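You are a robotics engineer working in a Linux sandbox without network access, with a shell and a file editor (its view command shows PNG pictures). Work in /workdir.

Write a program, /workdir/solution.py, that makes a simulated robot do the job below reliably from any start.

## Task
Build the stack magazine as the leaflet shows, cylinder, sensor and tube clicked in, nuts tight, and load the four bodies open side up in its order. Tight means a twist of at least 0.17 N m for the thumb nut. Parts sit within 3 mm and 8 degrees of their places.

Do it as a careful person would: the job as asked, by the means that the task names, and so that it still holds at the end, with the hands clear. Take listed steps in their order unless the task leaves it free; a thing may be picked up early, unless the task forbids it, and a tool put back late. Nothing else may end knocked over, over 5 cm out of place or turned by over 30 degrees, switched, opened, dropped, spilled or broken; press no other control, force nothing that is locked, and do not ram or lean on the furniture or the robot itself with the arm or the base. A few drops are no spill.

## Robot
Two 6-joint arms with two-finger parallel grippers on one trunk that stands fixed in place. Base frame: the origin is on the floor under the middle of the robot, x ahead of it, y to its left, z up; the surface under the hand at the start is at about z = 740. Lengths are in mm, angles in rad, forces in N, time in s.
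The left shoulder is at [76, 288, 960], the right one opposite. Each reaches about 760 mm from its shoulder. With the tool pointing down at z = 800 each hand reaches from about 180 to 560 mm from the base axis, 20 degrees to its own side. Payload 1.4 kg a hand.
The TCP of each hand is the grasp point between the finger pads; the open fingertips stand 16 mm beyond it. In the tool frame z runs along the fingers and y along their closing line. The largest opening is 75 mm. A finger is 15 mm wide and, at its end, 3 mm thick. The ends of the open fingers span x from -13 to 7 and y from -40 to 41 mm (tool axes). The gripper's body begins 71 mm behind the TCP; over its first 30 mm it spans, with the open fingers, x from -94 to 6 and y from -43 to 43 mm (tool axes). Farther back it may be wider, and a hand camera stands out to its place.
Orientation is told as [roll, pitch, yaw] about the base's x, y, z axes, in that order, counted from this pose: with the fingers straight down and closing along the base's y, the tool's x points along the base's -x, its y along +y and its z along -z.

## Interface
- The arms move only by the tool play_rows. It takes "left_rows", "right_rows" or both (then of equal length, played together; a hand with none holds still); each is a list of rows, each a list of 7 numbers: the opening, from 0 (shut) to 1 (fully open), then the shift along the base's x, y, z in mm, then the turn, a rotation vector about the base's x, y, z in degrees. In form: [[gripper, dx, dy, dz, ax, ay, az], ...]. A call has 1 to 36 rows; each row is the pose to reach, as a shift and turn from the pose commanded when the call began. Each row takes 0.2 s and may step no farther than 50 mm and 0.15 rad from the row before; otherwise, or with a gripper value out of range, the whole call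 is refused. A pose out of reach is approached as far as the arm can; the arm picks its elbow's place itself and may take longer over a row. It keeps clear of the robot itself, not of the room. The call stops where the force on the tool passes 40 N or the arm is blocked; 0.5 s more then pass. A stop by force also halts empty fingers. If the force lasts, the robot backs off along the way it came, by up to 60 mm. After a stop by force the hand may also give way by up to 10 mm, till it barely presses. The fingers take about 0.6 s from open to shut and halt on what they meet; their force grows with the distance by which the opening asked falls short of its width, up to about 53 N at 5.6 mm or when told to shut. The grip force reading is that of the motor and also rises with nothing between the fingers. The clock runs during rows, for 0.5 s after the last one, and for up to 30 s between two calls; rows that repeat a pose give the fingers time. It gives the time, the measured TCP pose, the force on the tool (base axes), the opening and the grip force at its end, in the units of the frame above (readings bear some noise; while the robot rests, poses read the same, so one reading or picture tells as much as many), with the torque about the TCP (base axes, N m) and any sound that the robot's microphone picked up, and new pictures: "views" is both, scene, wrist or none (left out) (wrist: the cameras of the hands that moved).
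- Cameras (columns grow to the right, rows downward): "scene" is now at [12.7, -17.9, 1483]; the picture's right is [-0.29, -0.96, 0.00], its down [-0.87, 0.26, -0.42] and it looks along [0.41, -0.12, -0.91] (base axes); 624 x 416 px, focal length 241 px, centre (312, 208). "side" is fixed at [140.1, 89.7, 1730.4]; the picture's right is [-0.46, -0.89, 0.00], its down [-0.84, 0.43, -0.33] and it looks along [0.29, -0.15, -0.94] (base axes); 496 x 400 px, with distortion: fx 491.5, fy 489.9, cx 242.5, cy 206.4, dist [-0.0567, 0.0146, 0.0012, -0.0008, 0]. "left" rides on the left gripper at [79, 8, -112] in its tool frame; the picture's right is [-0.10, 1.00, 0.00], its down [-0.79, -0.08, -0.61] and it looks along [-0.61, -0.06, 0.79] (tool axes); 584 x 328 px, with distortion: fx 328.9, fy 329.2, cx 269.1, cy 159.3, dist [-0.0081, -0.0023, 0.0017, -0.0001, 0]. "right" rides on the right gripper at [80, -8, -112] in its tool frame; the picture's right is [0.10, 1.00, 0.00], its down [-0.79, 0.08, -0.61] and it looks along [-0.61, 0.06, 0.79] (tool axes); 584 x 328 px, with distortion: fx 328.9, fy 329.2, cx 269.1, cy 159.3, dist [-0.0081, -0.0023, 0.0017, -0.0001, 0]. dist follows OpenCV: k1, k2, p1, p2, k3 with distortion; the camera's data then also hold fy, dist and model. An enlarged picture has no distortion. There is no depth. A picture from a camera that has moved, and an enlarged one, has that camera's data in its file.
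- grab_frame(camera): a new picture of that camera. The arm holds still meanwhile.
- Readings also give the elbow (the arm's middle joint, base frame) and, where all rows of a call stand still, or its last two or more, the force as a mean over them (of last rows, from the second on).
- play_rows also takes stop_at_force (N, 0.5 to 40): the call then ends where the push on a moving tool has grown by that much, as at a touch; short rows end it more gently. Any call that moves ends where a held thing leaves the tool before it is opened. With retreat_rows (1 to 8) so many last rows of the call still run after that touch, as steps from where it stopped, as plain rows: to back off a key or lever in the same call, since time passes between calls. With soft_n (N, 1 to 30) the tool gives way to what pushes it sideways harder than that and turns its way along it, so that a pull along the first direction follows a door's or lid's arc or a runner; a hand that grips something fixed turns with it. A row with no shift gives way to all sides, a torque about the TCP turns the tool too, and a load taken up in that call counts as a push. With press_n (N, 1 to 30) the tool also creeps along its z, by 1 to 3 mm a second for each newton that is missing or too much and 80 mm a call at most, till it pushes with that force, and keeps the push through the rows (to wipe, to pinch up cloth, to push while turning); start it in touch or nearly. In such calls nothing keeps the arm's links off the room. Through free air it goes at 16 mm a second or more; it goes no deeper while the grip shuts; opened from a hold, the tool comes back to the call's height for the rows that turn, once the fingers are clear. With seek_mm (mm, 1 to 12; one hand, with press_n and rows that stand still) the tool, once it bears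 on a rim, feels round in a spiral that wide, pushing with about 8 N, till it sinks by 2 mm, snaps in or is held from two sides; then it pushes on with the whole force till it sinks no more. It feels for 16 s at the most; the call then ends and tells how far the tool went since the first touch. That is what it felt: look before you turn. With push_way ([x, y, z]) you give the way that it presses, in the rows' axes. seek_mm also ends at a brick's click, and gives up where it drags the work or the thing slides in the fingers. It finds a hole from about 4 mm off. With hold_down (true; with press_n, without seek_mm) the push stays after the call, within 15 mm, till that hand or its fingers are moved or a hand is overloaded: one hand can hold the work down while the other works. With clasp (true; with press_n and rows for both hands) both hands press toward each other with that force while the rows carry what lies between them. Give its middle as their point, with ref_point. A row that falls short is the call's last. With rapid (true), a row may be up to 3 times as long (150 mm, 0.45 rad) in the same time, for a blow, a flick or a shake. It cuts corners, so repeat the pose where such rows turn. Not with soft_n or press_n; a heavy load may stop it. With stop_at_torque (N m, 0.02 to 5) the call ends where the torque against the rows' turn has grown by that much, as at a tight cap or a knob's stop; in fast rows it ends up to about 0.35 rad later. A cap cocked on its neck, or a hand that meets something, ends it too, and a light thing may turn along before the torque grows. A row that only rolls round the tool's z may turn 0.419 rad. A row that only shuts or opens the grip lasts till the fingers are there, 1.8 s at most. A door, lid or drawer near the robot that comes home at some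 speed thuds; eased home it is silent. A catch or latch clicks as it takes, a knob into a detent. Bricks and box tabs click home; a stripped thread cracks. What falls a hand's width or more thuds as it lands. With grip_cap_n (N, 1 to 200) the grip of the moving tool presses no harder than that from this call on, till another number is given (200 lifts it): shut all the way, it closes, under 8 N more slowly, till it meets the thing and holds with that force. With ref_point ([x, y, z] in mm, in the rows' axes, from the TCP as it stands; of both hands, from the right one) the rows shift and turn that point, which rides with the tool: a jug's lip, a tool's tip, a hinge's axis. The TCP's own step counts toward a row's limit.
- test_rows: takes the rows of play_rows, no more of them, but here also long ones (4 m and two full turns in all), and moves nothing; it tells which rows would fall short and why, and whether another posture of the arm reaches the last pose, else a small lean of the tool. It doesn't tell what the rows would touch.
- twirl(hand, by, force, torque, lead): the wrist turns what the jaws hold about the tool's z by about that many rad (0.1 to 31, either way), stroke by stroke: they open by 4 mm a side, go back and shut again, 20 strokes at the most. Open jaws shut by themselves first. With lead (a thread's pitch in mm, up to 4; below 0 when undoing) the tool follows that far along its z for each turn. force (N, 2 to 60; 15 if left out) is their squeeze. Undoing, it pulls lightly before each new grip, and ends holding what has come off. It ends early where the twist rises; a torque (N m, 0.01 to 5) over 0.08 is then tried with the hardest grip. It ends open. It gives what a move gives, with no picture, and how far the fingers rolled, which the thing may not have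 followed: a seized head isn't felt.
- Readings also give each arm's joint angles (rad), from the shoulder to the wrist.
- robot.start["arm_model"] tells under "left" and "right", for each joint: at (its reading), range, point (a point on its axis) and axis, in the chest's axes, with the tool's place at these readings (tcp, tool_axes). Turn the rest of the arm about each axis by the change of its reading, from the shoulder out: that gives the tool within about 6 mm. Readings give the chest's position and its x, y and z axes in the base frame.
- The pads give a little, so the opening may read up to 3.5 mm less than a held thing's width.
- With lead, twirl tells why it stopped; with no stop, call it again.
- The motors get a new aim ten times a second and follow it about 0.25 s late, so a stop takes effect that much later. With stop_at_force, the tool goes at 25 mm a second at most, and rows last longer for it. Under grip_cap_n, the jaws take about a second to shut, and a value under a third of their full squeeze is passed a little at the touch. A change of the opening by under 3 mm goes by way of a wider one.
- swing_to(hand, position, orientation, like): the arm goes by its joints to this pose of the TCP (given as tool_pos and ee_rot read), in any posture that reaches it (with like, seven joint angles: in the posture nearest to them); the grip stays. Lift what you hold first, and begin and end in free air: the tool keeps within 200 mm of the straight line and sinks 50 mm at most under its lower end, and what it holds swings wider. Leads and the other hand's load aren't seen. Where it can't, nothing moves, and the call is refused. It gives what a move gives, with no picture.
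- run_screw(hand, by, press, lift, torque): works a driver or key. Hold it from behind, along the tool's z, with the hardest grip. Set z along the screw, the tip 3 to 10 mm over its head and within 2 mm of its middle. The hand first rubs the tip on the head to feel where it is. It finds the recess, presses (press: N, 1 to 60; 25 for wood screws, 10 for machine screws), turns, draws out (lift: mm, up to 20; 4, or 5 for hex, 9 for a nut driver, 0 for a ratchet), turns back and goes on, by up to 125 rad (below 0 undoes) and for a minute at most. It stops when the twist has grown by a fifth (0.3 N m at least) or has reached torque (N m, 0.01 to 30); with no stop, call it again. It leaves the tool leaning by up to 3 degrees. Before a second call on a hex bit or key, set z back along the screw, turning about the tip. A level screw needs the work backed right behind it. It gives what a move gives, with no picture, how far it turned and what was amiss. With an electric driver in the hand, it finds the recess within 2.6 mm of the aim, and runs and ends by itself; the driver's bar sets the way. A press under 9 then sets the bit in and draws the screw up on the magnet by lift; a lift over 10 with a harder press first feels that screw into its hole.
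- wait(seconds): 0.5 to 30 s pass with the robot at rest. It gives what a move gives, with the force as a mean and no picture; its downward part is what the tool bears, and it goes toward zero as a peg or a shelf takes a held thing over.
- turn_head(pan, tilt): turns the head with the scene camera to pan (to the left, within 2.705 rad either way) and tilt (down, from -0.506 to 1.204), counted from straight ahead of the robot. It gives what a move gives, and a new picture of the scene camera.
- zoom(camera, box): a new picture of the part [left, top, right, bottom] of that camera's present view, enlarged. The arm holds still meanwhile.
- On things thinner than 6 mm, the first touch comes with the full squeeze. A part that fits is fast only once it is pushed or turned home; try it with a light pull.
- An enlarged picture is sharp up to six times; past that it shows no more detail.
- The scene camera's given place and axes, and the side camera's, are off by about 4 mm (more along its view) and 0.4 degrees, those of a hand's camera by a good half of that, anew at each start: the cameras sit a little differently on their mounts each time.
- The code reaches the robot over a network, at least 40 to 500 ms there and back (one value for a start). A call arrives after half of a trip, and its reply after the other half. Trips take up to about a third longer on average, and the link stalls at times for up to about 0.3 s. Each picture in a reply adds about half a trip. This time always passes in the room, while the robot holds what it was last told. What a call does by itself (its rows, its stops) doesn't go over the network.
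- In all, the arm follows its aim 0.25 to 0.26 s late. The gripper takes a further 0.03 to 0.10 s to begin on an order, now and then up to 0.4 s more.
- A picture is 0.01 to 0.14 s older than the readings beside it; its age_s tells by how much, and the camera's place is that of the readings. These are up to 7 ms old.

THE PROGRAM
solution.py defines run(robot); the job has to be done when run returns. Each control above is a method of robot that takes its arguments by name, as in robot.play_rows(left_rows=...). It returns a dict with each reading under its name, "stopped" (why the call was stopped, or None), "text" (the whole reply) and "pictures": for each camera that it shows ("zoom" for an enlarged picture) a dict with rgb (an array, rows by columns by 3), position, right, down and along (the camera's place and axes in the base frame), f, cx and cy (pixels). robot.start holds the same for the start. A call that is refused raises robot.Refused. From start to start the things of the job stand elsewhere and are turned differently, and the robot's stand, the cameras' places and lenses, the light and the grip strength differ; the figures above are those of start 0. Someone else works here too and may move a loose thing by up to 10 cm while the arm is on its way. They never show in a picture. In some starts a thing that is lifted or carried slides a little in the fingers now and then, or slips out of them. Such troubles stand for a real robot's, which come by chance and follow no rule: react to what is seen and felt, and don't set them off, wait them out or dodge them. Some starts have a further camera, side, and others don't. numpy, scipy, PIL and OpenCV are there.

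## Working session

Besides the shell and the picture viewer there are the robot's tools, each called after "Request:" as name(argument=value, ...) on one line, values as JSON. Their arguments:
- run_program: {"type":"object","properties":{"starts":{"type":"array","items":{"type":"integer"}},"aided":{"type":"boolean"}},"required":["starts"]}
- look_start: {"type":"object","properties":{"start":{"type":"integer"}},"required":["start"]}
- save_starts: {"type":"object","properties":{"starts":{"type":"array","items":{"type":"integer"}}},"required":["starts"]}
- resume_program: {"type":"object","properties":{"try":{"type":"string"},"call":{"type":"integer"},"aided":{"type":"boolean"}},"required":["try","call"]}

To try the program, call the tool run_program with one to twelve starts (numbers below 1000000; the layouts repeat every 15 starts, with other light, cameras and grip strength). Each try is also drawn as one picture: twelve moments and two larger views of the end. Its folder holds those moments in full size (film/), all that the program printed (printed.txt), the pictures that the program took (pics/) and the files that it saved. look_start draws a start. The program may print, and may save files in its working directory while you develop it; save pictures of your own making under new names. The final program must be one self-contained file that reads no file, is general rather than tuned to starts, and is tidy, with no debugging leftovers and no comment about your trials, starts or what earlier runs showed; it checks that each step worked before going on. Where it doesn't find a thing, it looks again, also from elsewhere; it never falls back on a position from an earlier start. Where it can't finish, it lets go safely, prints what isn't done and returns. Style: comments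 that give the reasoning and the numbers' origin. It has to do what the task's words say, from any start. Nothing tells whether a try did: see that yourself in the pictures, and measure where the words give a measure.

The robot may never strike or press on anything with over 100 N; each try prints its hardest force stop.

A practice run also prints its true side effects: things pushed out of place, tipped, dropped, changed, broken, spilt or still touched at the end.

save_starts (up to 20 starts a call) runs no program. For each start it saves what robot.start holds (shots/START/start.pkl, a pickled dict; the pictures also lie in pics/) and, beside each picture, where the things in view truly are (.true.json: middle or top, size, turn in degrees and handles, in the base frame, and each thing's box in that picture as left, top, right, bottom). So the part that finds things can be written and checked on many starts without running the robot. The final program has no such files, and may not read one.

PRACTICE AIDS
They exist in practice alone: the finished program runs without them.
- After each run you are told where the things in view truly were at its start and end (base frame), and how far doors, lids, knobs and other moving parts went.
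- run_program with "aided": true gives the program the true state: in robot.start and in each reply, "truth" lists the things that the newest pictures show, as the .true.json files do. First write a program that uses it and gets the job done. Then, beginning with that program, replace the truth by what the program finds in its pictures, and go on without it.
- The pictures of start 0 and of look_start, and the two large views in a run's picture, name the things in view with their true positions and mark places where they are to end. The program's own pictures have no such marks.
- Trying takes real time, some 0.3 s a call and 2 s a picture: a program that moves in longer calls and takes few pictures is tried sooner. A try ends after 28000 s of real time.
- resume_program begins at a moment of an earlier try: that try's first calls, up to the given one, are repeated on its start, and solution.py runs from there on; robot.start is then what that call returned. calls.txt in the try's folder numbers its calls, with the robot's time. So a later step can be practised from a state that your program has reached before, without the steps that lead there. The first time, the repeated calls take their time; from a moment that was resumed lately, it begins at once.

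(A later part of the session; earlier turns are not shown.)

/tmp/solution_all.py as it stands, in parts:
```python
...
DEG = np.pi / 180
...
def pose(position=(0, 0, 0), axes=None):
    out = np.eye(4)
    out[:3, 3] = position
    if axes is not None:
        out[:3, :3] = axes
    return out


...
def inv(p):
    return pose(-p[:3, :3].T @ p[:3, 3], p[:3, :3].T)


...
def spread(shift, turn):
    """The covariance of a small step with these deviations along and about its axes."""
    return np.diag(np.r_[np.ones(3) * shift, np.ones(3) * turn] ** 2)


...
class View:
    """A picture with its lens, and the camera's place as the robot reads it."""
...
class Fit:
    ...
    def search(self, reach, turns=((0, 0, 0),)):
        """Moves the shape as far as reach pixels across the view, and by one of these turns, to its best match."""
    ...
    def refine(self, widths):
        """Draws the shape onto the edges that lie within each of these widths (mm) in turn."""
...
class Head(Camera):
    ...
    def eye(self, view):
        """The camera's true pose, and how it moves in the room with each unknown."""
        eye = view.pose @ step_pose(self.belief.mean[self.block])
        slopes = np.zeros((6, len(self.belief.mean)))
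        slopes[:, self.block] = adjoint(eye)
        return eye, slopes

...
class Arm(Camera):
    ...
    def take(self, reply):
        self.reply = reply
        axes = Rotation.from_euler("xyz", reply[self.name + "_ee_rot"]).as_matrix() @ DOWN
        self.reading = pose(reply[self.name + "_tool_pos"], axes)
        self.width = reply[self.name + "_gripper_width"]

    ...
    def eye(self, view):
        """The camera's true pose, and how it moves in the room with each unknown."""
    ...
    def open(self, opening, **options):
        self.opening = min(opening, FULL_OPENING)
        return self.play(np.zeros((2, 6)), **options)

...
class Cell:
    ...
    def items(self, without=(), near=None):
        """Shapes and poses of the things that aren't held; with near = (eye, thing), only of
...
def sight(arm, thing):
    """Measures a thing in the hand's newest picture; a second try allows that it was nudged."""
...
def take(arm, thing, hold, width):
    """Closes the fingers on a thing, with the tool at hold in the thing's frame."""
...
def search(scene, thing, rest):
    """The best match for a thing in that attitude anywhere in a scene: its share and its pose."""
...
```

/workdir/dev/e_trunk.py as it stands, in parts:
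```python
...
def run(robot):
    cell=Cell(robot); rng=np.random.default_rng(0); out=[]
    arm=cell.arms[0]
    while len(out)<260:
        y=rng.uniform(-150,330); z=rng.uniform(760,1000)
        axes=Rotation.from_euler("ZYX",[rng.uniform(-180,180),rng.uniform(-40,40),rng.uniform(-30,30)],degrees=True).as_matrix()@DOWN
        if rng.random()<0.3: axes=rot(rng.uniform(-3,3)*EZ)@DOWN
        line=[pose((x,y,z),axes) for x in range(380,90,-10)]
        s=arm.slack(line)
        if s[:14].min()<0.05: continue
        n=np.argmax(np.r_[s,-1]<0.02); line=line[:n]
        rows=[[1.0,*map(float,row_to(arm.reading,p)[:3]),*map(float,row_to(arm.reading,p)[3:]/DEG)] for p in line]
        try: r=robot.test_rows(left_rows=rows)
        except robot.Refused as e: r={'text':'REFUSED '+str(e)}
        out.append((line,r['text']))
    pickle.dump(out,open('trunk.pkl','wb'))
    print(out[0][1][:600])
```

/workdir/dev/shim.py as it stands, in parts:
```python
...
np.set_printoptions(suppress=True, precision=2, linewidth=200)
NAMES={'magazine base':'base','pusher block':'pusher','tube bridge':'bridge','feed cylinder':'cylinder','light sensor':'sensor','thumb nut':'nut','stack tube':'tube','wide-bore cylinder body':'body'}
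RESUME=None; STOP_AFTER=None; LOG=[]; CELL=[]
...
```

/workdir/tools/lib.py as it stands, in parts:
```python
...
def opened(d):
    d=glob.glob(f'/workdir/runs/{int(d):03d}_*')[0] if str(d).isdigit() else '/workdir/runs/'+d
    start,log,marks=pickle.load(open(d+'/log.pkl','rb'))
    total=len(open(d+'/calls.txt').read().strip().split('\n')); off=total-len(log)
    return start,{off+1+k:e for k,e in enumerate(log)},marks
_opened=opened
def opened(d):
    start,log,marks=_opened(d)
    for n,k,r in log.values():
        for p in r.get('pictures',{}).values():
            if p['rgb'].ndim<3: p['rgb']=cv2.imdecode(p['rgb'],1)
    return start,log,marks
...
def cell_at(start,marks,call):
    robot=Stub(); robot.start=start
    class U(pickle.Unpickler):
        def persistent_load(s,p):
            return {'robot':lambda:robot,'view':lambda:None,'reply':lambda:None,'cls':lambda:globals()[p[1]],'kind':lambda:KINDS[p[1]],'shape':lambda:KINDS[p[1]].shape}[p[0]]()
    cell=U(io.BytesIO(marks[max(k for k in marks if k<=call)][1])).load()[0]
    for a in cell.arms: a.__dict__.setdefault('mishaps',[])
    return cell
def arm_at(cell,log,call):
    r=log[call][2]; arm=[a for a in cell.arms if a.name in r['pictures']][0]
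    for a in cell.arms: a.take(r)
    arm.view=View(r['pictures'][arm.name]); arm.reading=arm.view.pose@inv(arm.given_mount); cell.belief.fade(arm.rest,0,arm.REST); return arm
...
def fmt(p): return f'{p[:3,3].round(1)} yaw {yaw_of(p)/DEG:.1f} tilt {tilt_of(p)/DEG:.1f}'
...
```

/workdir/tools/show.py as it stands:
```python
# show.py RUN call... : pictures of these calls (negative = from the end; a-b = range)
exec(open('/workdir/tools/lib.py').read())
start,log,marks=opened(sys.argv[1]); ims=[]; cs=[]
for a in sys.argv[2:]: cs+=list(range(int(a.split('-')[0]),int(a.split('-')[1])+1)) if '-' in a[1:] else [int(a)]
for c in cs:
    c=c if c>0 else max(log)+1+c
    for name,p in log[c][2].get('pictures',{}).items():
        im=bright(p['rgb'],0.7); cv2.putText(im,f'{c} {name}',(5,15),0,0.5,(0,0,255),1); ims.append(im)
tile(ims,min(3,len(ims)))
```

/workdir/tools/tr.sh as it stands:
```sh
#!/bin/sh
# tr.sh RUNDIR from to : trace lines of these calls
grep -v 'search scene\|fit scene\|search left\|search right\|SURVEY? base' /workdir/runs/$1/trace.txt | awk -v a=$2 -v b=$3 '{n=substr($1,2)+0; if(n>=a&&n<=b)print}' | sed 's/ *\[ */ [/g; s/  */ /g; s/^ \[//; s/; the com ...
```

View /tmp/a.png

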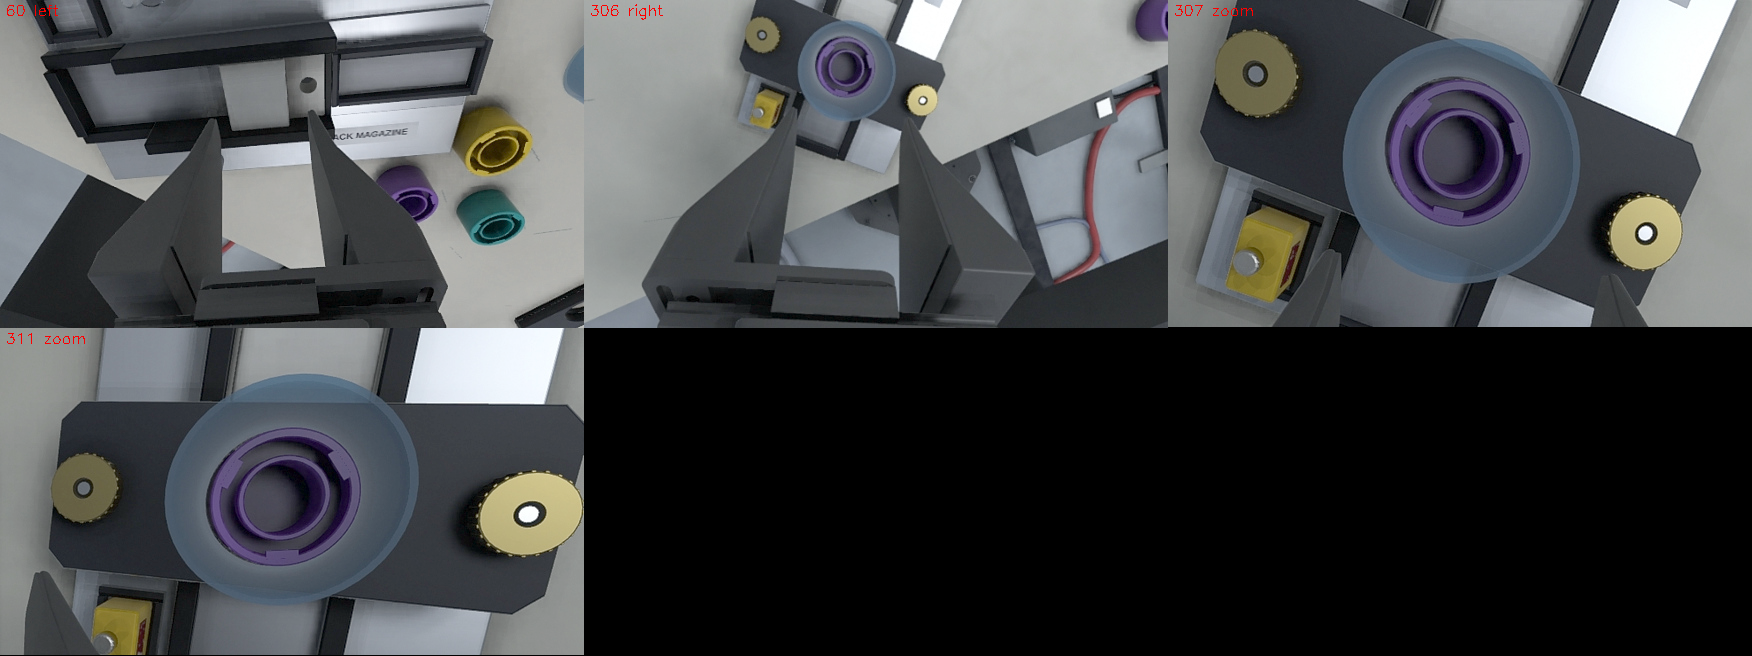

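```bash
cd /workdir && export OMP_NUM_THREADS=1 && tools/tr.sh 032_start48 292 305 170; cat > /tmp/t1.py <<'E'
exec(open('/workdir/tools/lib.py').read())
start,log,marks=opened('032_start48')
for c in (306,310,324,328):
  cell=cell_at(start,marks,c); arm=arm_at(cell,log,c); base=cell.base
  sight(arm,base)
  seat=cell.seats[7]; t=seat.part; t.seat=pose((-45,0,35))
  v=View(log[c+1][2]['pictures']['zoom'])
  fit=arm.fit(v,t,spread((1.5,1.5,3),(6*DEG,6*DEG,1*DEG)),doubt=5); fit.refine([1,0.5,0.3])
  p=inv(base.place)@arm.eye(v)[0]@fit.place
  print(c,fit.support,p[:3,3],'axis',p[:3,2]/DEG)
  for s in (cell.seats[3],cell.seats[6],cell.seats[0]):
    fit=arm.fit(v,s.part,spread(1,0.5*DEG)); p=inv(base.place)@arm.eye(v)[0]@fit.place; print('   ',s.name,round(fit.support,2),fmt(p))
for s in (45,46,48,49,52,55,56):
  start,log,marks=_opened(f'032_start{s}')
  for c in [k for k,v in marks.items() if v[0]=='confirm body'][:1]:
    cell=cell_at(start,marks,c)
    for k in range(c-3,c+1):
      n,kw,r=log[k]
      if n=='play_rows':
        a=[a for a in cell.arms if a.name+'_rows' in kw][0]; a.take(r); p=inv(cell.base.place)@a.tool
        print(s,k,a.name,a.width,'closing',p[:3,1].round(2),'z',p[:3,2].round(2),p[:3,3].round(1),r[a.name+'_wrist_force'])
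E
python3 /tmp/t1.py
```

```text
292 1004s] seated [0.6 -0.1 0.9] [-0.1 -0.1 -0. ] 0.95 TRUE [413.0, 45.0] z [782.0, 866.0] yaw 51.0 tilt 0
292 1004s] ===== purple body:r lean 5/5 w40 cost 0.4 from [422. -120.] to [404. 53.] 34
297 1023s] took purple body in 5 w 38.6 gf 54.3
299 1028s] held purple body d1 sup 0.82 [-0.1 0.1 -1.7] [0.1 -0.4 0. ] w 38.6
300 1033s] fit right base sup 0.59 innov [1.8 0.7 1.4] [0.1 -0. -0.3]
301 1038s] lined in 2 [0.8 0.6 0.9] [-0. -0.3 0.2]
303 1043s] at [0.5 -0.1 -1.2] [-0.1 -0.3 0.2] F [-2.2, -3.2, -0.1]
306 0.8664244100629056 [-45.03  -0.34  35.64] axis [ 0.92 -1.56 57.27]
    bridge 1.0 [-44.6   0.6  39.2] yaw 180.0 tilt 0.0
    tube 1.0 [-44.7  -0.   43.4] yaw 80.0 tilt 0.1
    pusher 1.0 [ 4.  -0.3 12.6] yaw -0.0 tilt 0.0
310 0.9261255860812351 [-44.48  -0.26  34.39] axis [-0.31 -1.65 57.27]
    bridge 1.0 [-44.7   0.7  38.6] yaw 179.8 tilt 0.1
    tube 1.0 [-44.7   0.   42.8] yaw 80.0 tilt 0.1
    pusher 0.46 [ 4.  -0.2 12.4] yaw -0.0 tilt 0.0
324 0.9078406362669889 [-44.72  -0.11  33.84] axis [-0.72 -1.81 57.26]
    bridge 0.97 [-44.9   0.1  37.7] yaw -180.0 tilt 0.0
    tube 1.0 [-45.1   0.2  41.9] yaw 80.0 tilt 0.1
    pusher 0.68 [ 3.7 -0.9 12.4] yaw 0.2 tilt 0.2
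328 0.9195206451290027 [-44.68   0.12  33.85] axis [-0.01 -2.08 57.26]
    bridge 1.0 [-44.6   0.8  37.5] yaw -180.0 tilt 0.1
    tube 1.0 [-45.    0.3  41.8] yaw 80.0 tilt 0.1
    pusher 0.71 [ 4.  -0.8 12.4] yaw 0.2 tilt 0.2
45 359 left 38.8 closing [0.98 0.17 0.  ] z [ 0.    0.02 -1.  ] [-44.8   0.5 150.5] [0.5, -1.1, 0.1]
45 360 left 38.8 closing [0.98 0.17 0.  ] z [-0.    0.02 -1.  ] [-45.4   0.9 144.3] [-0.7, -0.2, 1.2]
45 361 left 47.7 closing [0.98 0.18 0.  ] z [-0.    0.02 -1.  ] [-45.1   1.5 144.5] [-2.3, 1.6, -0.3]
45 362 left 47.7 closing [0.98 0.18 0.  ] z [-0.    0.02 -1.  ] [-44.9   1.5 188.1] [0.8, -0.5, -2.0]
46 314 right 38.8 closing [-0.98  0.17 -0.  ] z [-0.01 -0.08 -1.  ] [-45.3  -1.1 151. ] [2.0, 2.5, 0.1]
46 315 right 38.8 closing [-0.99  0.17 -0.  ] z [-0.01 -0.08 -1.  ] [-45.1  -1.  146.4] [-1.9, -2.1, -1.1]
46 316 right 47.6 closing [-0.99  0.17 -0.  ] z [-0.01 -0.08 -1.  ] [-45.1  -0.9 146. ] [-0.7, 1.1, 0.9]
46 317 right 47.6 closing [-0.99  0.17 -0.  ] z [-0.01 -0.08 -1.  ] [-45.1  -1.3 190.7] [-0.9, -1.8, -1.9]
48 302 right 38.6 closing [ 0.35 -0.94  0.01] z [ 0.1   0.03 -0.99] [-45.1  -0.5 151.5] [2.4, 3.7, 1.1]
48 303 right 38.6 closing [ 0.35 -0.94  0.01] z [ 0.1   0.03 -0.99] [-44.9  -0.1 145.6] [-2.2, -3.2, -0.1]
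48 304 right 47.7 closing [ 0.35 -0.94  0.  ] z [ 0.1   0.03 -0.99] [-45.    0.5 147. ] [0.0, 0.2, 0.9]
48 305 right 47.7 closing [ 0.35 -0.94  0.  ] z [ 0.1   0.03 -0.99] [-45.1   0.2 192.5] [5.5, 6.2, 0.9]
49 399 right 38.6 closing [-0.99 -0.17  0.  ] z [-0.06  0.33 -0.94] [-44.7  -4.7 152.1] [-0.4, -0.2, 0.4]
49 400 right 38.6 closing [-0.99 -0.17  0.  ] z [-0.06  0.32 -0.94] [-44.4  -4.6 146.6] [0.4, 0.5, 3.3]
49 401 right 48.1 closing [-0.99 -0.17  0.  ] z [-0.06  0.32 -0.95] [-44.1  -3.7 145.6] [-0.3, -1.4, 0.9]
49 402 right 47.6 closing [-0.99 -0.17 -0.  ] z [-0.06  0.33 -0.94] [-44.2  -4.6 192.4] [-0.5, -0.3, 1.6]
52 519 right 39.1 closing [-0.98  0.18 -0.  ] z [ 0.04  0.18 -0.98] [-44.8  -2.7 152.3] [1.2, -0.2, 0.0]
52 520 right 39.1 closing [-0.98  0.17 -0.  ] z [ 0.04  0.19 -0.98] [-45.1  -2.4 146.3] [0.0, -0.4, 0.6]
52 521 right 47.6 closing [-0.98  0.18 -0.  ] z [ 0.04  0.18 -0.98] [-44.7  -1.9 145.3] [1.2, 0.2, 0.7]
52 522 right 47.6 closing [-0.98  0.17 -0.  ] z [ 0.04  0.19 -0.98] [-44.7  -2.  191.6] [-3.2, -3.4, -0.7]
55 523 right 38.6 closing [ 0.34 -0.94  0.  ] z [ 0.09  0.03 -1.  ] [-43.6   0.3 154. ] [0.1, 2.0, -0.8]
55 524 right 38.6 closing [ 0.34 -0.94  0.  ] z [ 0.09  0.03 -1.  ] [-43.7   0.2 147.2] [0.9, 1.8, 1.0]
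55 525 right 47.9 closing [ 0.34 -0.94  0.  ] z [ 0.09  0.03 -1.  ] [-43.7  -0.1 145.9] [2.0, 3.5, 0.3]
55 526 right 47.9 closing [ 0.34 -0.94 -0.  ] z [ 0.09  0.04 -1.  ] [-43.9   1.8 192.9] [-2.2, -3.0, -0.2]
56 439 left 39.1 closing [-0. -1. -0.] z [ 0.09  0.   -1.  ] [-43.    0.2 150.2] [1.7, -2.6, 0.9]
56 440 left 39.1 closing [-0. -1. -0.] z [ 0.09  0.   -1.  ] [-43.2  -0.2 144.1] [3.0, -2.1, -0.2]
56 441 left 48.0 closing [-0. -1.  0.] z [ 0.09 -0.   -1.  ] [-42.4  -1.  143.9] [-1.5, 0.7, 0.0]
56 442 left 48.0 closing [-0. -1.  0.] z [ 0.09 -0.   -1.  ] [-42.8  -0.2 187.9] [-0.6, -0.1, -1.9]
```

```bash
cd /workdir && export OMP_NUM_THREADS=1 && for s in 45 46 48 49 52 55 56 57; do echo == $s; grep -v 'search\|fit scene\|SURVEY? base' runs/032_start$s/trace.txt | awk '/===== tube/{p=1} /===== purple|-- stop purple/{p=0} p' | sed 's/ *\[ */ [/g; s/  */ /g; s/^ \[//' | grep -v 'took\|fit ' | cut -c1-130 | head -42; done
```

```text
== 45
315 1027s] ===== tube:r lean 0/0 w48 cost 0.3 from [517. -223.] to [394. 55.] -153
323 1051s] held tube d1 sup 1.00 [-0.3 -0. 1. ] [-0.4 -0.2 0. ] w 46.5
327 1070s] lined in 4 [-0.1 0.4 -0.2] [0. 0.1 0.1]
329 1076s] at [-0.4 0.4 9.9] [-0.2 0.5 -0. ] F [-1.0, -1.7, 7.1]
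330 1081s] at [-0.5 1.2 9.8] [0.2 0.4 0. ] F [-0.2, 0.4, 0.8]
332 1083s] held tube d1 sup 0.97 [-0. 0. -0.1] [-0. 0.1 -0. ] w 46.2
336 1103s] lined in 4 [-0.4 -0.5 -1. ] [0. 0.1 -0.1]
338 1109s] at [-0.5 -0.2 9.4] [-0.3 0.6 -0.2] F [-3.5, -2.4, 6.8]
339 1112s] at [-0.2 -0.3 9.1] [-0.1 0.5 -0.1] F [-3.4, -4.2, 0.0]
341 1115s] held tube d1 sup 0.99 [-0. -0. 0.1] [0. 0. 0.] w 46.2
345 1134s] lined in 4 [0.6 0.7 -0.1] [0.1 -0.3 -0.1]
347 1140s] ~ snap 
349 1143s] seated [0.4 0.5 -0.5] [-0.2 0. 0. ] 0.96 TRUE [396.0, 54.0] z [782.0, 866.0] yaw 2.0 tilt 0
== 46
293 982s] ===== tube:r lean 0/0 w48 cost 0.3 from [445. -139.] to [379. 48.] -147
300 1008s] held tube d1 sup 1.00 [-0.2 0.1 -0.8] [-0.3 -0.3 -0. ] w 46.7
301 1013s] lined in 1 [0. 0.4 0.8] [-0.1 0.1 -0.1]
303 1019s] ~ snap 
305 1024s] seated [0.2 -0.4 0.1] [0.2 -0.1 -0. ] 1.00 TRUE [383.0, 48.0] z [782.0, 866.0] yaw -23.0 tilt 0
== 48
278 955s] ===== tube:r lean 0/0 w48 cost 0.5 from [565. -141.] to [406. 53.] 34
286 983s] held tube d1 sup 0.70 [0.1 -0.1 0.5] [0.4 -0.7 0. ] w 46.5
288 994s] lined in 2 [-0.1 0.1 -0.3] [0.1 0.1 -0.1]
290 1000s] ~ snap 
292 1004s] seated [0.6 -0.1 0.9] [-0.1 -0.1 -0. ] 0.95 TRUE [413.0, 45.0] z [782.0, 866.0] yaw 51.0 tilt 0
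== 49
370 1195s] ===== tube:r lean 10/10 w48 cost 0.8 from [535. -325.] to [411. 66.] 57
377 1216s] held tube d1 sup 0.85 [-0.8 -0. -0.7] [-0.3 -0.1 -0. ] w 46.7
379 1226s] lined in 2 [-0.2 -0.4 -0.5] [0. 0. -0.]
381 1232s] at [-0.5 0. 10.9] [0.2 -0.6 0.2] F [-1.5, -1.2, 8.4]
382 1235s] at [-0.2 0.5 11.9] [0.3 -0.2 0.2] F [-3.4, -4.5, 1.9]
384 1238s] held tube d1 sup 0.87 [0.5 -0.1 -0.9] [0. 0.1 0. ] w 46.7
385 1243s] lined in 1 [0.3 -0.1 1. ] [0.2 0.3 -0.1]
387 1249s] ~ snap 
389 1252s] seated [-0.2 -0.1 1.9] [0.4 -0.5 0. ] 1.00 TRUE [411.0, 60.0] z [782.0, 866.0] yaw 135.0 tilt 0
== 52
404 1292s] ===== tube:r lean 0/0 w48 cost 0.4 from [269. -155.] to [353. 58.] 84
409 1305s] held tube d1 sup 0.99 [0.1 0. -0.4] [-0.3 0.4 -0. ] w 46.1
411 1315s] lined in 2 [0.2 0.6 1.7] [-0.1 -0.1 0.3]
413 1321s] at [0.6 0.1 9.8] [0.3 -0.4 0. ] F [0.3, 2.7, 6.6]
414 1324s] at [0.8 0.1 10.1] [0.1 -0.3 -0. ] F [-0.9, -0.5, 1.4]
416 1326s] held tube d1 sup 1.00 [0.2 -0. -0.3] [-0.1 -0.1 0. ] w 46.1
419 1340s] lined in 3 [0.2 0.7 -0.2] [0.1 0. 0.1]
421 1346s] at [0.5 0.7 10. ] [0.5 0. 0.2] F [-1.2, -1.6, 7.3]
422 1349s] at [0.6 0.7 10.2] [0.4 -0.1 0.2] F [-0.6, -1.7, -0.6]
424 1351s] held tube d1 sup 1.00 [0.2 -0. -0.3] [-0.1 -0.1 0. ] w 46.1
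426 1361s] lined in 2 [-0.2 -0.4 -0. ] [-0.2 0.2 0.1]
428 1367s] at [-1.3 0.6 10.2] [0.1 0.4 0.1] F [-1.4, 0.4, 7.3]
429 1370s] at [-1.3 0.7 10.7] [0. 0.2 0.1] F [-1.7, -3.1, -1.2]
431 1372s] held tube d1 sup 0.99 [0.2 -0. -0.5] [0. -0.1 0. ] w 46.1
433 1382s] lined in 2 [0.7 -0.3 -0.2] [0.1 -0.1 -0. ]
435 1388s] at [1.4 0.7 9.9] [0.4 -0.4 0.1] F [-0.2, 0.3, 7.7]
436 1391s] at [1.3 1.2 10.4] [0.1 -0.3 -0. ] F [-2.4, -2.5, -0.2]
438 1393s] held tube d1 sup 1.00 [0.2 -0. -0.3] [-0. -0.1 0. ] w 46.1
439 1398s] lined in 1 [0. 0.5 1.5] [0.1 0.2 0.3]
441 1404s] at [1. -1. 9.8] [0. -0.5 -0. ] F [-0.8, 1.0, 6.3]
442 1408s] at [1.1 -0.8 10. ] [-0. -0.4 -0.1] F [-2.8, -2.0, 1.0]
444 1410s] held tube d1 sup 1.00 [0.2 -0. -0.3] [0. -0. 0.] w 46.1
446 1420s] lined in 2 [0.2 -0. 0.4] [0.2 0. 0.1]
448 1426s] at [0.2 0.8 10.1] [0.3 -0.1 0.2] F [0.3, 1.2, 7.7]
449 1428s] at [0.3 0.9 10.3] [0.3 -0.2 0.2] F [-1.1, -0.9, 1.2]
451 1431s] held tube d1 sup 1.00 [0.2 0. -0.4] [-0. 0. -0.] w 46.1
453 1440s] lined in 2 [-0.3 0.3 -1. ] [-0. 0. 0.1]
455 1446s] at [-1.6 -0.3 10.4] [0.2 0.2 0.1] F [0.9, 1.9, 6.5]
456 1449s] at [-1.5 -0.2 10.6] [0.1 0. 0.1] F [0.3, 0.6, 1.4]
458 1451s] held tube d1 sup 1.00 [0.2 -0. -0.6] [0.1 -0. 0. ] w 46.1
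459 1456s] lined in 1 [-0.1 0. 3. ] [0.1 -0. -0. ]
461 1462s] at [1.6 1.3 10. ] [0.3 -0.1 0.1] F [0.3, 2.0, 7.6]
462 1465s] at [2.1 1.6 10.5] [0.3 -0.1 -0. ] F [-3.5, -3.8, 0.1]
463 1467s] !!!!! TROUBLE the tube doesn't go in < run run work fill insert
464 1470s] set aside tube
482 1506s] inspect tube [302.3 -89.3 740. ] yaw -11.9 tilt 0.0 TRUE [303.0, -92.0] z [740.0, 824.0] yaw 83.0 tilt 0
482 1506s] ===== tube:l lean 5/5 w48 cost 0.3 from [302. -89.] to [354. 56.] -16
489 1529s] held tube d1 sup 1.00 [0.5 -0.2 -0.4] [0.1 -0.6 -0. ] w 46.8
492 1544s] lined in 3 [-0.1 -0.4 -0.2] [-0.1 0.2 -0.1]
494 1550s] at [0.2 -0. 9.3] [0.3 0.3 -0.2] F [0.9, -1.8, 8.9]
495 1554s] at [0. 0.1 9.7] [0.2 0.2 -0.2] F [-1.8, 1.3, 0.2]
497 1557s] held tube d1 sup 0.99 [0.1 0. 0. ] [0.1 -0.2 -0. ] w 46.8
== 55
495 1248s] ===== tube:l lean 0/0 w48 cost 0.4 from [276. -14.] to [387. 58.] 133
501 1266s] held tube d1 sup 0.99 [0.1 -0.1 -0.8] [-0. -0.6 0. ] w 46.5
503 1276s] lined in 2 [-0.7 0.1 -0.4] [0.1 0.1 0.3]
505 1282s] at [0.1 0. 9.8] [0.2 -0.4 0.2] F [0.1, 1.3, 7.8]
506 1286s] at [0.3 0. 9.5] [0. -0.1 0.4] F [1.3, -0.6, 0.6]
508 1289s] held tube d1 sup 0.99 [0.2 0. -0.2] [0.1 -0.3 -0. ] w 46.5
509 1294s] lined in 1 [-0.2 -0.3 2.5] [-0.1 0. -0.3]
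511 1300s] ~ snap 
513 1304s] seated [-0.3 0.3 0.2] [-0.7 0.3 0. ] 1.00 TRUE [387.0, 56.0] z [782.0, 866.0] yaw 23.0 tilt 0
== 56
415 1307s] ===== tube:r lean 5/5 w48 cost 0.4 from [462. -316.] to [407. 104.] -116
422 1334s] held tube d1 sup 0.99 [0.3 0. -0.9] [0.1 -0.6 0. ] w 46.7
424 1344s] lined in 2 [-0.3 -0.1 -0.7] [-0.1 0.2 0.1]
426 1350s] ~ snap 
428 1354s] seated [-0.6 0.1 1.8] [-0.2 0. -0. ] 0.98 TRUE [403.0, 100.0] z [782.0, 866.0] yaw -33.0 tilt 0
== 57
486 1183s] ===== tube:r lean 20/20 w48 cost 1.0 from [581. -178.] to [397. 21.] 52
493 1204s] held tube d1 sup 1.00 [-0.2 -0. -0.1] [0.1 -0.2 -0. ] w 46.2
495 1213s] lined in 2 [-0.6 0.5 1.5] [0.1 0.1 0.3]
497 1218s] at [-0.6 0.4 10.1] [-0. -0.1 0.4] F [-0.2, -0.6, 7.2]
498 1221s] at [-0.6 0.4 10.1] [0.2 0.2 0.4] F [-1.3, -0.7, 0.7]
500 1223s] held tube d1 sup 1.00 [0. -0. -0.4] [0.1 0.3 -0. ] w 46.2
501 1228s] lined in 1 [0.4 -0.4 1.4] [0.2 -0.2 -0.2]
503 1234s] at [-0.5 0.3 10.2] [-0. -0.2 0.1] F [0.8, 0.2, 8.1]
504 1237s] at [-0.3 0.2 10. ] [0.2 -0. 0.2] F [-0.3, -0.2, -0.2]
506 1239s] held tube d1 sup 0.99 [0. -0. -0.5] [0.1 0.3 -0. ] w 46.2
509 1253s] lined in 3 [0.2 -0.2 1. ] [0. 0. -0.2]
511 1258s] at [0. 0.5 10.3] [0. -0.2 -0.3] F [-1.8, -1.6, 6.3]
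512 1262s] at [0.1 1.7 10.3] [0.2 0. -0.3] F [1.3, 0.5, -0.6]
514 1264s] held tube d1 sup 1.00 [0.1 0. -0.6] [-0. 0.4 0. ] w 46.2
516 1272s] lined in 2 [-0.2 0. -0.7] [-0.1 -0. -0.2]
518 1278s] at [-0.2 -0. 10.4] [0. -0.2 -0.3] F [0.2, 0.6, 7.1]
519 1281s] at [-0.1 0.2 10.3] [0.1 -0. -0.3] F [-1.1, -1.0, 1.3]
521 1283s] held tube d1 sup 1.00 [0.1 -0. -0.7] [0. 0.3 -0. ] w 46.2
524 1296s] lined in 3 [-0.4 -0.1 -1. ] [-0.1 -0.1 0.1]
526 1301s] at [-1.2 0.2 10.5] [0. -0.2 0.1] F [0.1, 1.7, 5.9]
527 1304s] at [-1.1 0.6 10.7] [0.1 -0.1 0.1] F [-1.8, -1.6, -0.1]
529 1306s] held tube d1 sup 1.00 [0.1 -0. -0.8] [0.1 0.4 -0. ] w 46.2
530 1311s] lined in 1 [0.1 0.2 2.1] [-0.3 0.2 -0.4]
532 1317s] at [0.7 -0.9 10.7] [0.2 -0.1 0. ] F [-1.1, -1.7, 6.3]
533 1320s] at [0.8 -0.6 11.5] [0.2 0.1 0.1] F [0.5, 1.7, 0.0]
535 1322s] held tube d1 sup 0.99 [0.2 0. -0.9] [0. 0.3 -0. ] w 46.2
540 1344s] lined in 5 [0.4 -0. -0.6] [0.2 -0. 0.1]
542 1350s] at [0. 2.1 9.3] [0.4 -0.2 -0. ] F [0.3, 0.5, 10.0]
543 1353s] at [-0. 2.3 9.5] [0.4 -0. 0. ] F [-3.0, -2.5, -0.2]
545 1355s] held tube d1 sup 0.98 [0. 0. 0.2] [-0. -0.1 0. ] w 46.2
548 1368s] lined in 3 [-0.8 0.3 -0. ] [0. -0.1 0. ]
550 1373s] at [-0.6 -1.7 10.7] [0.1 -0.3 0. ] F [1.3, 0.1, 7.8]
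551 1376s] at [-0.4 -1.1 11.2] [0.2 -0.1 0.1] F [-2.7, -2.1, -0.1]
552 1378s] !!!!! TROUBLE the tube doesn't go in < run run work fill insert
553 1380s] set aside tube
570 1408s] inspect tube [366.5 52. 764. ] yaw 128.5 tilt 90.0 TRUE [342.0, 89.0] z [732.0, 837.0] yaw -117.0 tilt 51
570 1408s] SURVEY? tube [366.5 52. 764. ] yaw 128.5 tilt 90.0 TRUE [342.0, 89.0] z [732.0, 837.0] yaw -117.0 tilt 51
570 1408s] -- stop tube:l lean 45/45 w48 cost 7.0 from [367. 52.] to [390. 300.] 80
571 1414s] !!!!! TROUBLE the tube isn't where it was expected < fill relocate new take sight
585 1436s] inspect tube [359.3 57.2 764. ] yaw 127.2 tilt 90.0 TRUE [335.0, 95.0] z [731.0, 828.0] yaw -126.0 tilt 64
585 1436s] SURVEY? tube [359.3 57.2 764. ] yaw 127.2 tilt 90.0 TRUE [335.0, 95.0] z [731.0, 828.0] yaw -126.0 tilt 64
585 1436s] -- stop tube:l lean 50/40 w48 cost 8.0 from [359. 57.] to [390. 300.] 80
```

```bash
cd /workdir && python3 - <<'E'
import re,glob,collections
T=collections.defaultdict(list)
for f in sorted(glob.glob('runs/032_*/trace.txt')):
    cur=None
    for l in open(f):
        m=re.search(r'===== ([a-z ]+):',l)
        if m: cur=m.group(1).split()[-1]; T[cur].append(0)
        if 'lined in' in l and cur: T[cur][-1]+=1
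for k,v in T.items(): print(k,v)
E
grep -h 'seated' runs/032_*/trace.txt | grep '778.0, 792' | cut -c1-110; tools/tr.sh 032_start57 552 556;  export OMP_NUM_THREADS=1; python3 - <<'E'
exec(open('/workdir/tools/lib.py').read())
start,log,marks=_opened('032_start57')
for c in range(551,559):
    n,k,r=log[c]; print(c,n,len(k.get('right_rows',[])),r.get('right_tool_pos'),r.get('right_ee_rot'),r.get('right_wrist_force'),r.get('right_gripper_width'),[(q['centre'],q['tilt']) for q in r.get('truth',[]) if q['name']=='stack tube'])
cell=cell_at(start,marks,552); print(fmt(cell.base.place),cell.table_front)
E
python3 tools/show.py 032_start57 551-558
```

```text
pusher [1, 1, 1, 1, 1, 0, 0, 0, 1, 1, 2, 1, 1, 1]
cylinder [1, 1, 1, 1, 1, 1, 0, 1, 1, 1, 7, 1]
sensor [1, 1, 0, 1, 1, 1, 1, 1, 1, 1, 1]
bridge [1, 1, 1, 1, 1, 1, 1, 1, 1, 0, 1]
nut [2, 2, 1, 1, 0, 1, 1, 1, 1, 1, 1, 1, 2, 1, 1, 1, 0, 1, 1, 1, 1]
tube [3, 1, 1, 2, 8, 3, 2, 1, 8]
body [1, 2, 1, 1, 1, 1, 1, 1, 1, 1, 1, 1, 1, 1, 1, 1, 1, 1, 1, 1, 1, 1]
[126 443s]   seated [-0.2  0.2 -0.6] [-0.3 -0.2  0.1] 0.95 TRUE [396.0, 51.0] z[778.0, 792.0] yaw -52.0 tilt 0
[137 452s]   seated [-0.   0.4 -1.2] [-0.6  0.1 -0.1] 0.93 TRUE [385.0, 47.0] z[778.0, 792.0] yaw -106.0 tilt 
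[116 411s]   seated [ 0.7  1.1 -0.6] [ 0.3 -0.1 -0.2] 0.79 TRUE [444.0, -101.0] z[778.0, 792.0] yaw -101.0 til
[116 407s]   seated [-0.2 -0.7 -0.6] [-0.6  0.   0.1] 0.95 TRUE [410.0, 45.0] z[778.0, 792.0] yaw -46.0 tilt 0
[204 666s]   seated [ 0.4  0.1 -1.2] [-0.7 -0.3  0.1] 0.91 TRUE [410.0, 60.0] z[778.0, 792.0] yaw 117.0 tilt 0
[228 658s]   seated [-0.2 -0.2 -0.4] [ 0.5 -0.1  0.1] 0.98 TRUE [416.0, -76.0] z[778.0, 792.0] yaw -11.0 tilt 
[138 479s]   seated [ 0.1  0.4 -0.8] [-0.3  0.1  0.1] 0.90 TRUE [356.0, 32.0] z[778.0, 792.0] yaw -48.0 tilt 0
[126 427s]   seated [-0.   0.2 -0.8] [-0.4 -0.2 -0.1] 0.93 TRUE [391.0, 59.0] z[778.0, 792.0] yaw -49.0 tilt 0
[203 637s]   seated [ 0.1  0.3 -0.9] [-0.4  0.   0. ] 0.98 TRUE [404.0, 100.0] z[778.0, 792.0] yaw 44.0 tilt 0
[111 364s]   seated [-0.8 -0.5 -1.2] [ 0.8  0.1 -0.1] 0.93 TRUE [393.0, 13.0] z[778.0, 792.0] yaw 138.0 tilt 0
552 1378s] !!!!! TROUBLE the tube doesn't go in < run run work fill insert
553 1380s] set aside tube
551 play_rows 4 [399.0, 13.2, 839.5] [0.038, -0.361, 0.943] [-2.7, -2.1, -0.1] 46.2 [([397.0, 21.0, 835.0], 2)]
552 play_rows 3 [398.7, 12.7, 844.5] [0.044, -0.36, 0.94] [-3.6, -2.8, -0.8] 46.2 [([397.0, 19.0, 840.0], 2)]
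553 play_rows 6 [399.7, 13.2, 874.1] [0.044, -0.358, 0.941] [-2.0, -1.7, -2.1] 46.2 [([398.0, 20.0, 869.0], 2)]
554 play_rows 7 [320.3, 112.6, 816.5] [0.036, -0.352, 1.087] [4.7, 4.9, -1.3] 46.2 [([318.0, 120.0, 810.0], 1)]
555 play_rows 5 [318.9, 111.1, 805.6] [0.037, -0.354, 1.087] [0.0, 0.1, 0.3] 46.2 [([317.0, 118.0, 799.0], 2)]
556 play_rows 15 [319.0, 110.5, 788.4] [0.037, -0.353, 1.086] [0.3, 0.1, 4.3] 46.2 [([317.0, 118.0, 783.0], 2)]
557 play_rows 2 [319.0, 110.8, 786.2] [0.033, -0.351, 1.082] [0.3, 0.2, 0.1] 55.3 [([317.0, 119.0, 782.0], 0)]
558 play_rows 7 [319.3, 111.3, 834.2] [0.033, -0.353, 1.082] [-0.4, -0.5, -0.8] 55.3 [([317.0, 119.0, 782.0], 0)]
[427.3 -12.7 740. ] yaw -48.1 tilt 0.0 240
```

View /tmp/a.png

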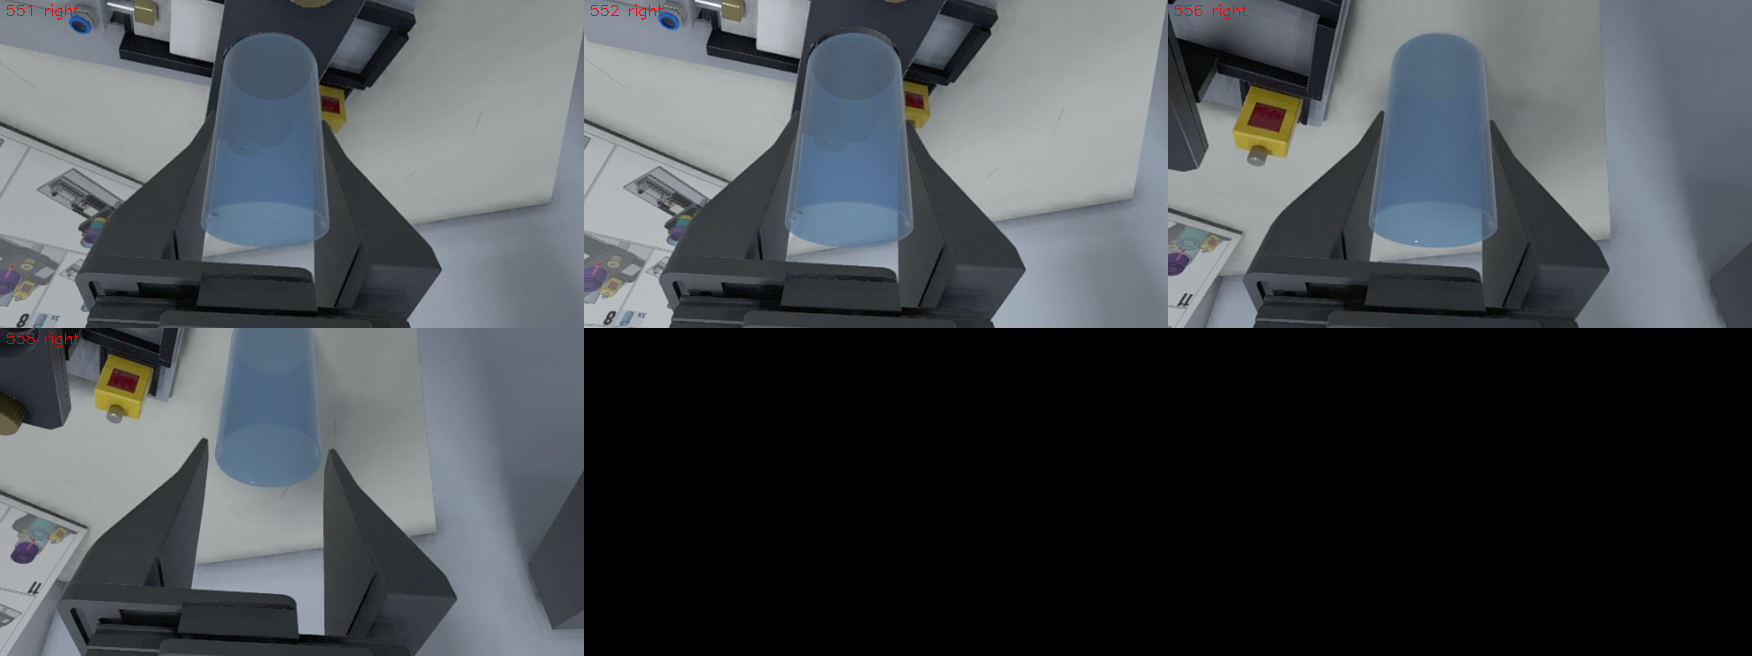

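```bash
cd /workdir && export OMP_NUM_THREADS=1; python3 - <<'E'
exec(open('/workdir/tools/lib.py').read())
for s,a,b in ((57,488,552),(52,406,462),(45,320,348)):
  start,log,marks=_opened(f'032_start{s}'); last=None; out=[]
  for c in range(a,b):
    n,k,r=log[c]
    T={q['name']:q for q in r.get('truth',[])}
    if 'stack tube' in T and 'tube bridge' in T and (c<a+9 or 'press_n' in k):
        out.append(f"{c}{'P'*('press_n' in k)} {np.subtract(T['stack tube']['centre'],T['tube bridge']['centre']).astype(int).tolist()} t{T['stack tube']['tilt']} {T['stack tube']['foot_top_z']}")
  print(s,*out,sep='\n  ')
print(T['stack tube'])
E
```

```text
57
  488 [181, -201, -3] t0 [740.0, 824.0]
  489 [181, -201, -3] t0 [740.0, 824.0]
  490 [181, -201, -3] t0 [740.0, 824.0]
  491 [181, -202, -3] t0 [740.0, 824.0]
  492 [-1, -4, 61] t1 [803.0, 888.0]
  493 [-1, -4, 61] t1 [803.0, 888.0]
  494 [-1, 0, 51] t0 [794.0, 878.0]
  495 [-1, -1, 53] t0 [796.0, 880.0]
  496 [-1, -1, 49] t0 [792.0, 876.0]
  497P [-1, -1, 49] t0 [792.0, 876.0]
  503P [-1, -1, 49] t1 [792.0, 876.0]
  511P [0, -1, 49] t1 [792.0, 877.0]
  518P [-1, -2, 49] t1 [792.0, 877.0]
  526P [-1, -1, 49] t1 [792.0, 877.0]
  532P [-1, -3, 50] t2 [792.0, 877.0]
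  542P [0, -1, 48] t2 [790.0, 876.0]
  550P [-3, -3, 50] t2 [792.0, 878.0]
52
  406 [-86, -211, -3] t0 [740.0, 824.0]
  407 [-85, -212, -3] t0 [740.0, 824.0]
  408 [1, -3, 60] t1 [803.0, 888.0]
  409 [1, -3, 60] t1 [803.0, 888.0]
  410 [1, 2, 50] t0 [793.0, 878.0]
  411 [2, 0, 53] t0 [796.0, 880.0]
  412 [1, 0, 49] t1 [791.0, 876.0]
  413P [1, 0, 49] t1 [791.0, 876.0]
  414 [1, -1, 49] t1 [792.0, 876.0]
  421P [2, 0, 49] t1 [791.0, 876.0]
  428P [1, 1, 49] t0 [792.0, 876.0]
  435P [2, -1, 49] t1 [791.0, 876.0]
  441P [0, -1, 49] t1 [791.0, 876.0]
  448P [1, 0, 49] t1 [791.0, 876.0]
  455P [0, 1, 49] t1 [792.0, 876.0]
  461P [3, -1, 49] t1 [791.0, 876.0]
45
  320 [125, -277, -3] t0 [740.0, 824.0]
  321 [2, -11, 63] t0 [806.0, 890.0]
  322 [-1, -2, 60] t0 [803.0, 887.0]
  323 [-1, -2, 60] t0 [803.0, 887.0]
  324 [-1, 1, 53] t1 [795.0, 880.0]
  325 [0, 2, 52] t1 [795.0, 879.0]
  326 [0, 2, 52] t1 [794.0, 879.0]
  327 [1, 1, 52] t1 [794.0, 879.0]
  328 [1, 1, 49] t1 [791.0, 876.0]
  329P [1, 0, 49] t1 [791.0, 876.0]
  338P [0, 0, 49] t1 [791.0, 876.0]
  347P [0, -1, 39] t0 [782.0, 866.0]
{'name': 'stack tube', 'centre': [396.0, 53.0, 824.0], 'size': [48.0, 48.0, 84.0], 'yaw': 2.0, 'tilt': 0, 'foot_top_z': [782.0, 866.0]}
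```

```bash
cd /workdir && export OMP_NUM_THREADS=1; tools/tr.sh 032_start51 228 330 160 | head -60; python3 - <<'E'
exec(open('/workdir/tools/lib.py').read())
start,log,marks=_opened('032_start51')
print({k:v[0] for k,v in marks.items() if k>200})
for c in range(284,312):
    n,k,r=log[c]
    if n!='play_rows': continue
    h='left' if 'left_rows' in k else 'right'
    T=[(q['centre'],q['yaw']) for q in r.get('truth',[]) if q['name'] in('thumb nut','magazine base')]
    print(c,h,len(k[h+'_rows']),r[h+'_gripper_width'],r[h+'_joint angles'][3:],r[h+'_wrist_force'],r[h+'_moment'],(r['stopped'] or '')[:18],str(T).replace('.0',''))
E
```

```text
228 658s] seated [-0.2 -0.2 -0.4] [0.5 -0.1 0.1] 0.98 TRUE [416.0, -76.0] z [778.0, 792.0] yaw -11.0 tilt 0
228 658s] ===== nut:r lean 0/0 w22 cost 0.3 from [392. -244.] to [423. -16.] -12
232 671s] took nut in 4 w 20.6 gf 59.9
234 674s] held nut d1 sup 0.54 [0.2 0. 0.2] [-0. 0.2 -0. ] w 20.6
234 674s] held nut d5 sup 0.44 [-6.3 0.6 -2.5] [-0.4 -0.8 -0. ] w 20.6
236 684s] lined in 2 [-0.1 -0.4 -0.3] [-0. 0.1 -0. ]
238 689s] at [0.1 -0. -0.6] [0. 0.1 -0. ] F [-3.5, -1.7, 6.2]
238 689s] nut arm right [14, 27]
295 864s] nut h 51.65 rows 9 twist 0.05 
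302 886s] nut h 50.38 rows 9 twist 0.03 
305 894s] fit right base sup 0.15 innov [-0.4 0.7 0.1] [0. 0. -0.2]
305 894s] fit right base sup 0.71 innov [-0.6 10.3 0.2] [0. 0. -2.5]
305 894s] !!!!! REFUSED row 1 steps farther than a row can; nothing moved < new tighten settle play_poses play call
320 923s] !!!!! REFUSED row 1 steps farther than a row can; nothing moved < new reach_nut settle play_poses play call
{202: 'plan drag', 203: 'plan sensor', 214: 'plan bridge', 228: 'plan nut', 238: 'tighten', 305: 'let go', 320: 'let go', 334: 'let go', 348: 'let go', 362: 'let go', 376: 'let go'}
284 right 23 20.2 [0.991, 1.173, 1.621, 1.068] [7.5, 3.9, -0.3] [-0.12, 0.25, 0.03]  [([460, -83, 771], -12), ([428, -17, 800], -143), ([577, -295, 746], -159)]
285 right 2 32.0 [0.991, 1.173, 1.62, 1.072] [2.4, 1.2, -0.5] [0.0, -0.03, 0.0]  [([460, -83, 771], -12), ([428, -17, 800], -143), ([577, -295, 746], -159)]
286 right 21 32.0 [1.004, 1.175, 1.623, -1.342] [6.0, 5.4, -1.2] [-0.05, 0.08, -0.03]  [([460, -83, 771], -12), ([428, -17, 800], -143), ([577, -295, 746], -159)]
287 right 5 32.0 [1.159, 1.101, 1.625, -1.73] [2.9, 1.4, -0.8] [0.05, 0.0, -0.02]  [([460, -83, 771], -12), ([428, -17, 800], -143), ([577, -295, 746], -159)]
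288 right 2 20.2 [1.154, 1.105, 1.625, -1.73] [1.2, 2.0, 0.3] [0.05, -0.11, 0.01]  [([460, -83, 771], -12), ([428, -17, 800], -143), ([577, -295, 746], -159)]
289 right 23 20.4 [0.993, 1.166, 1.621, 1.079] [7.4, 4.0, 0.0] [-0.18, 0.4, 0.06]  [([460, -82, 771], -13), ([429, -16, 799], 44), ([577, -295, 746], -159)]
290 right 2 32.4 [0.993, 1.171, 1.614, 1.079] [0.7, 1.0, 0.0] [-0.02, -0.05, -0.01]  [([460, -82, 771], -13), ([429, -16, 799], 44), ([577, -295, 746], -159)]
291 right 21 32.4 [1.007, 1.171, 1.62, -1.353] [2.7, 2.3, -0.7] [0.02, 0.01, -0.04]  [([460, -82, 771], -13), ([429, -16, 799], 44), ([577, -295, 746], -159)]
292 right 5 32.4 [1.162, 1.096, 1.621, -1.731] [2.3, 2.8, -0.4] [0.02, 0.03, -0.01]  [([460, -82, 771], -13), ([429, -16, 799], 44), ([577, -295, 746], -159)]
293 right 2 20.7 [1.164, 1.091, 1.62, -1.738] [3.3, 2.0, -0.6] [0.13, -0.07, 0.0]  [([460, -82, 771], -13), ([429, -16, 799], 44), ([577, -295, 746], -159)]
294 right 23 20.7 [0.974, 1.176, 1.625, 1.072] [7.9, 4.7, -1.5] [-0.22, 0.18, 0.04]  [([461, -81, 771], -13), ([430, -15, 799], -127), ([577, -295, 746], -159)]
295 right 9 20.7 [1.124, 1.105, 1.623, 1.417] [-1.8, -0.2, -0.7] [-0.19, 0.07, 0.05]  [([460, -81, 772], -13), ([430, -15, 799], -147), ([577, -295, 746], -159)]
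296 right 2 31.7 [1.129, 1.107, 1.621, 1.417] [0.4, 1.0, -0.4] [-0.02, -0.03, -0.02]  [([460, -81, 771], -13), ([430, -15, 799], -147), ([577, -295, 746], -159)]
297 right 21 31.7 [0.838, 1.251, 1.621, -0.967] [-3.2, -5.0, -0.3] [-0.01, -0.03, 0.04]  [([460, -81, 771], -13), ([430, -15, 799], -147), ([577, -295, 746], -159)]
298 right 8 31.7 [1.168, 1.094, 1.623, -1.728] [2.9, 3.1, -1.1] [0.02, 0.02, -0.04]  [([460, -81, 771], -13), ([430, -15, 799], -147), ([577, -295, 746], -159)]
299 right 15 31.7 [1.138, 1.11, 1.616, -1.74] [-1.9, -2.8, -0.2] [-0.02, 0.02, -0.03]  [([460, -81, 771], -13), ([430, -15, 799], -147), ([577, -295, 746], -159)]
300 right 2 19.9 [1.143, 1.11, 1.618, -1.745] [-2.6, -2.9, 0.2] [0.06, -0.15, 0.04]  [([460, -81, 771], -13), ([430, -15, 799], -147), ([577, -295, 746], -159)]
301 right 23 19.9 [0.939, 1.154, 1.613, 1.073] [-6.2, -1.5, 0.5] [0.12, -0.2, 0.01]  [([465, -73, 771], -16), ([437, -5, 798], 37), ([577, -295, 746], -159)]
302 right 9 19.9 [1.082, 1.105, 1.606, 1.408] [-2.5, 2.5, -3.6] [-0.05, -0.01, 0.03]  [([464, -73, 772], -16), ([437, -5, 799], 17), ([577, -295, 746], -159)]
303 right 2 31.7 [1.089, 1.119, 1.611, 1.408] [3.1, 1.6, -1.3] [0.03, 0.06, -0.01]  [([464, -73, 771], -16), ([437, -5, 798], 17), ([577, -295, 746], -159)]
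304 right 21 31.7 [0.925, 1.192, 1.634, -0.977] [5.1, 2.4, 0.1] [0.08, -0.01, -0.06]  [([464, -73, 771], -16), ([437, -5, 798], 53), ([577, -295, 746], -159)]
305 right 8 31.7 [1.208, 1.045, 1.669, -1.742] [7.3, -0.5, 2.6] [0.02, -0.05, -0.11]  [([464, -73, 771], -16), ([437, -5, 798], 61), ([577, -295, 746], -159)]
306 right 2 41.0 [1.206, 1.052, 1.662, -1.747] [1.8, -3.0, 1.9] [0.0, -0.1, -0.06]  [([464, -73, 771], -16), ([437, -5, 798], 70), ([577, -295, 746], -159)]
307 right 7 41.0 [1.103, 1.222, 1.609, -1.752] [6.0, 5.3, 0.7] [-0.02, 0.01, 0.03]  [([464, -73, 771], -16), ([436, -5, 798], 75), ([577, -295, 746], -159)]
308 right 28 41.0 [1.885, 1.342, 1.609, -0.276] [2.5, -0.2, 1.8] [-0.02, 0.02, 0.0]  [([464, -73, 771], -16), ([436, -5, 798], 75), ([577, -295, 746], -159)]
309 right 5 41.0 [2.002, 1.367, 1.614, -0.059] [0.3, 1.4, 0.7] [-0.06, -0.01, 0.06]  [([464, -73, 771], -16), ([436, -5, 798], 75), ([577, -295, 746], -159)]
```

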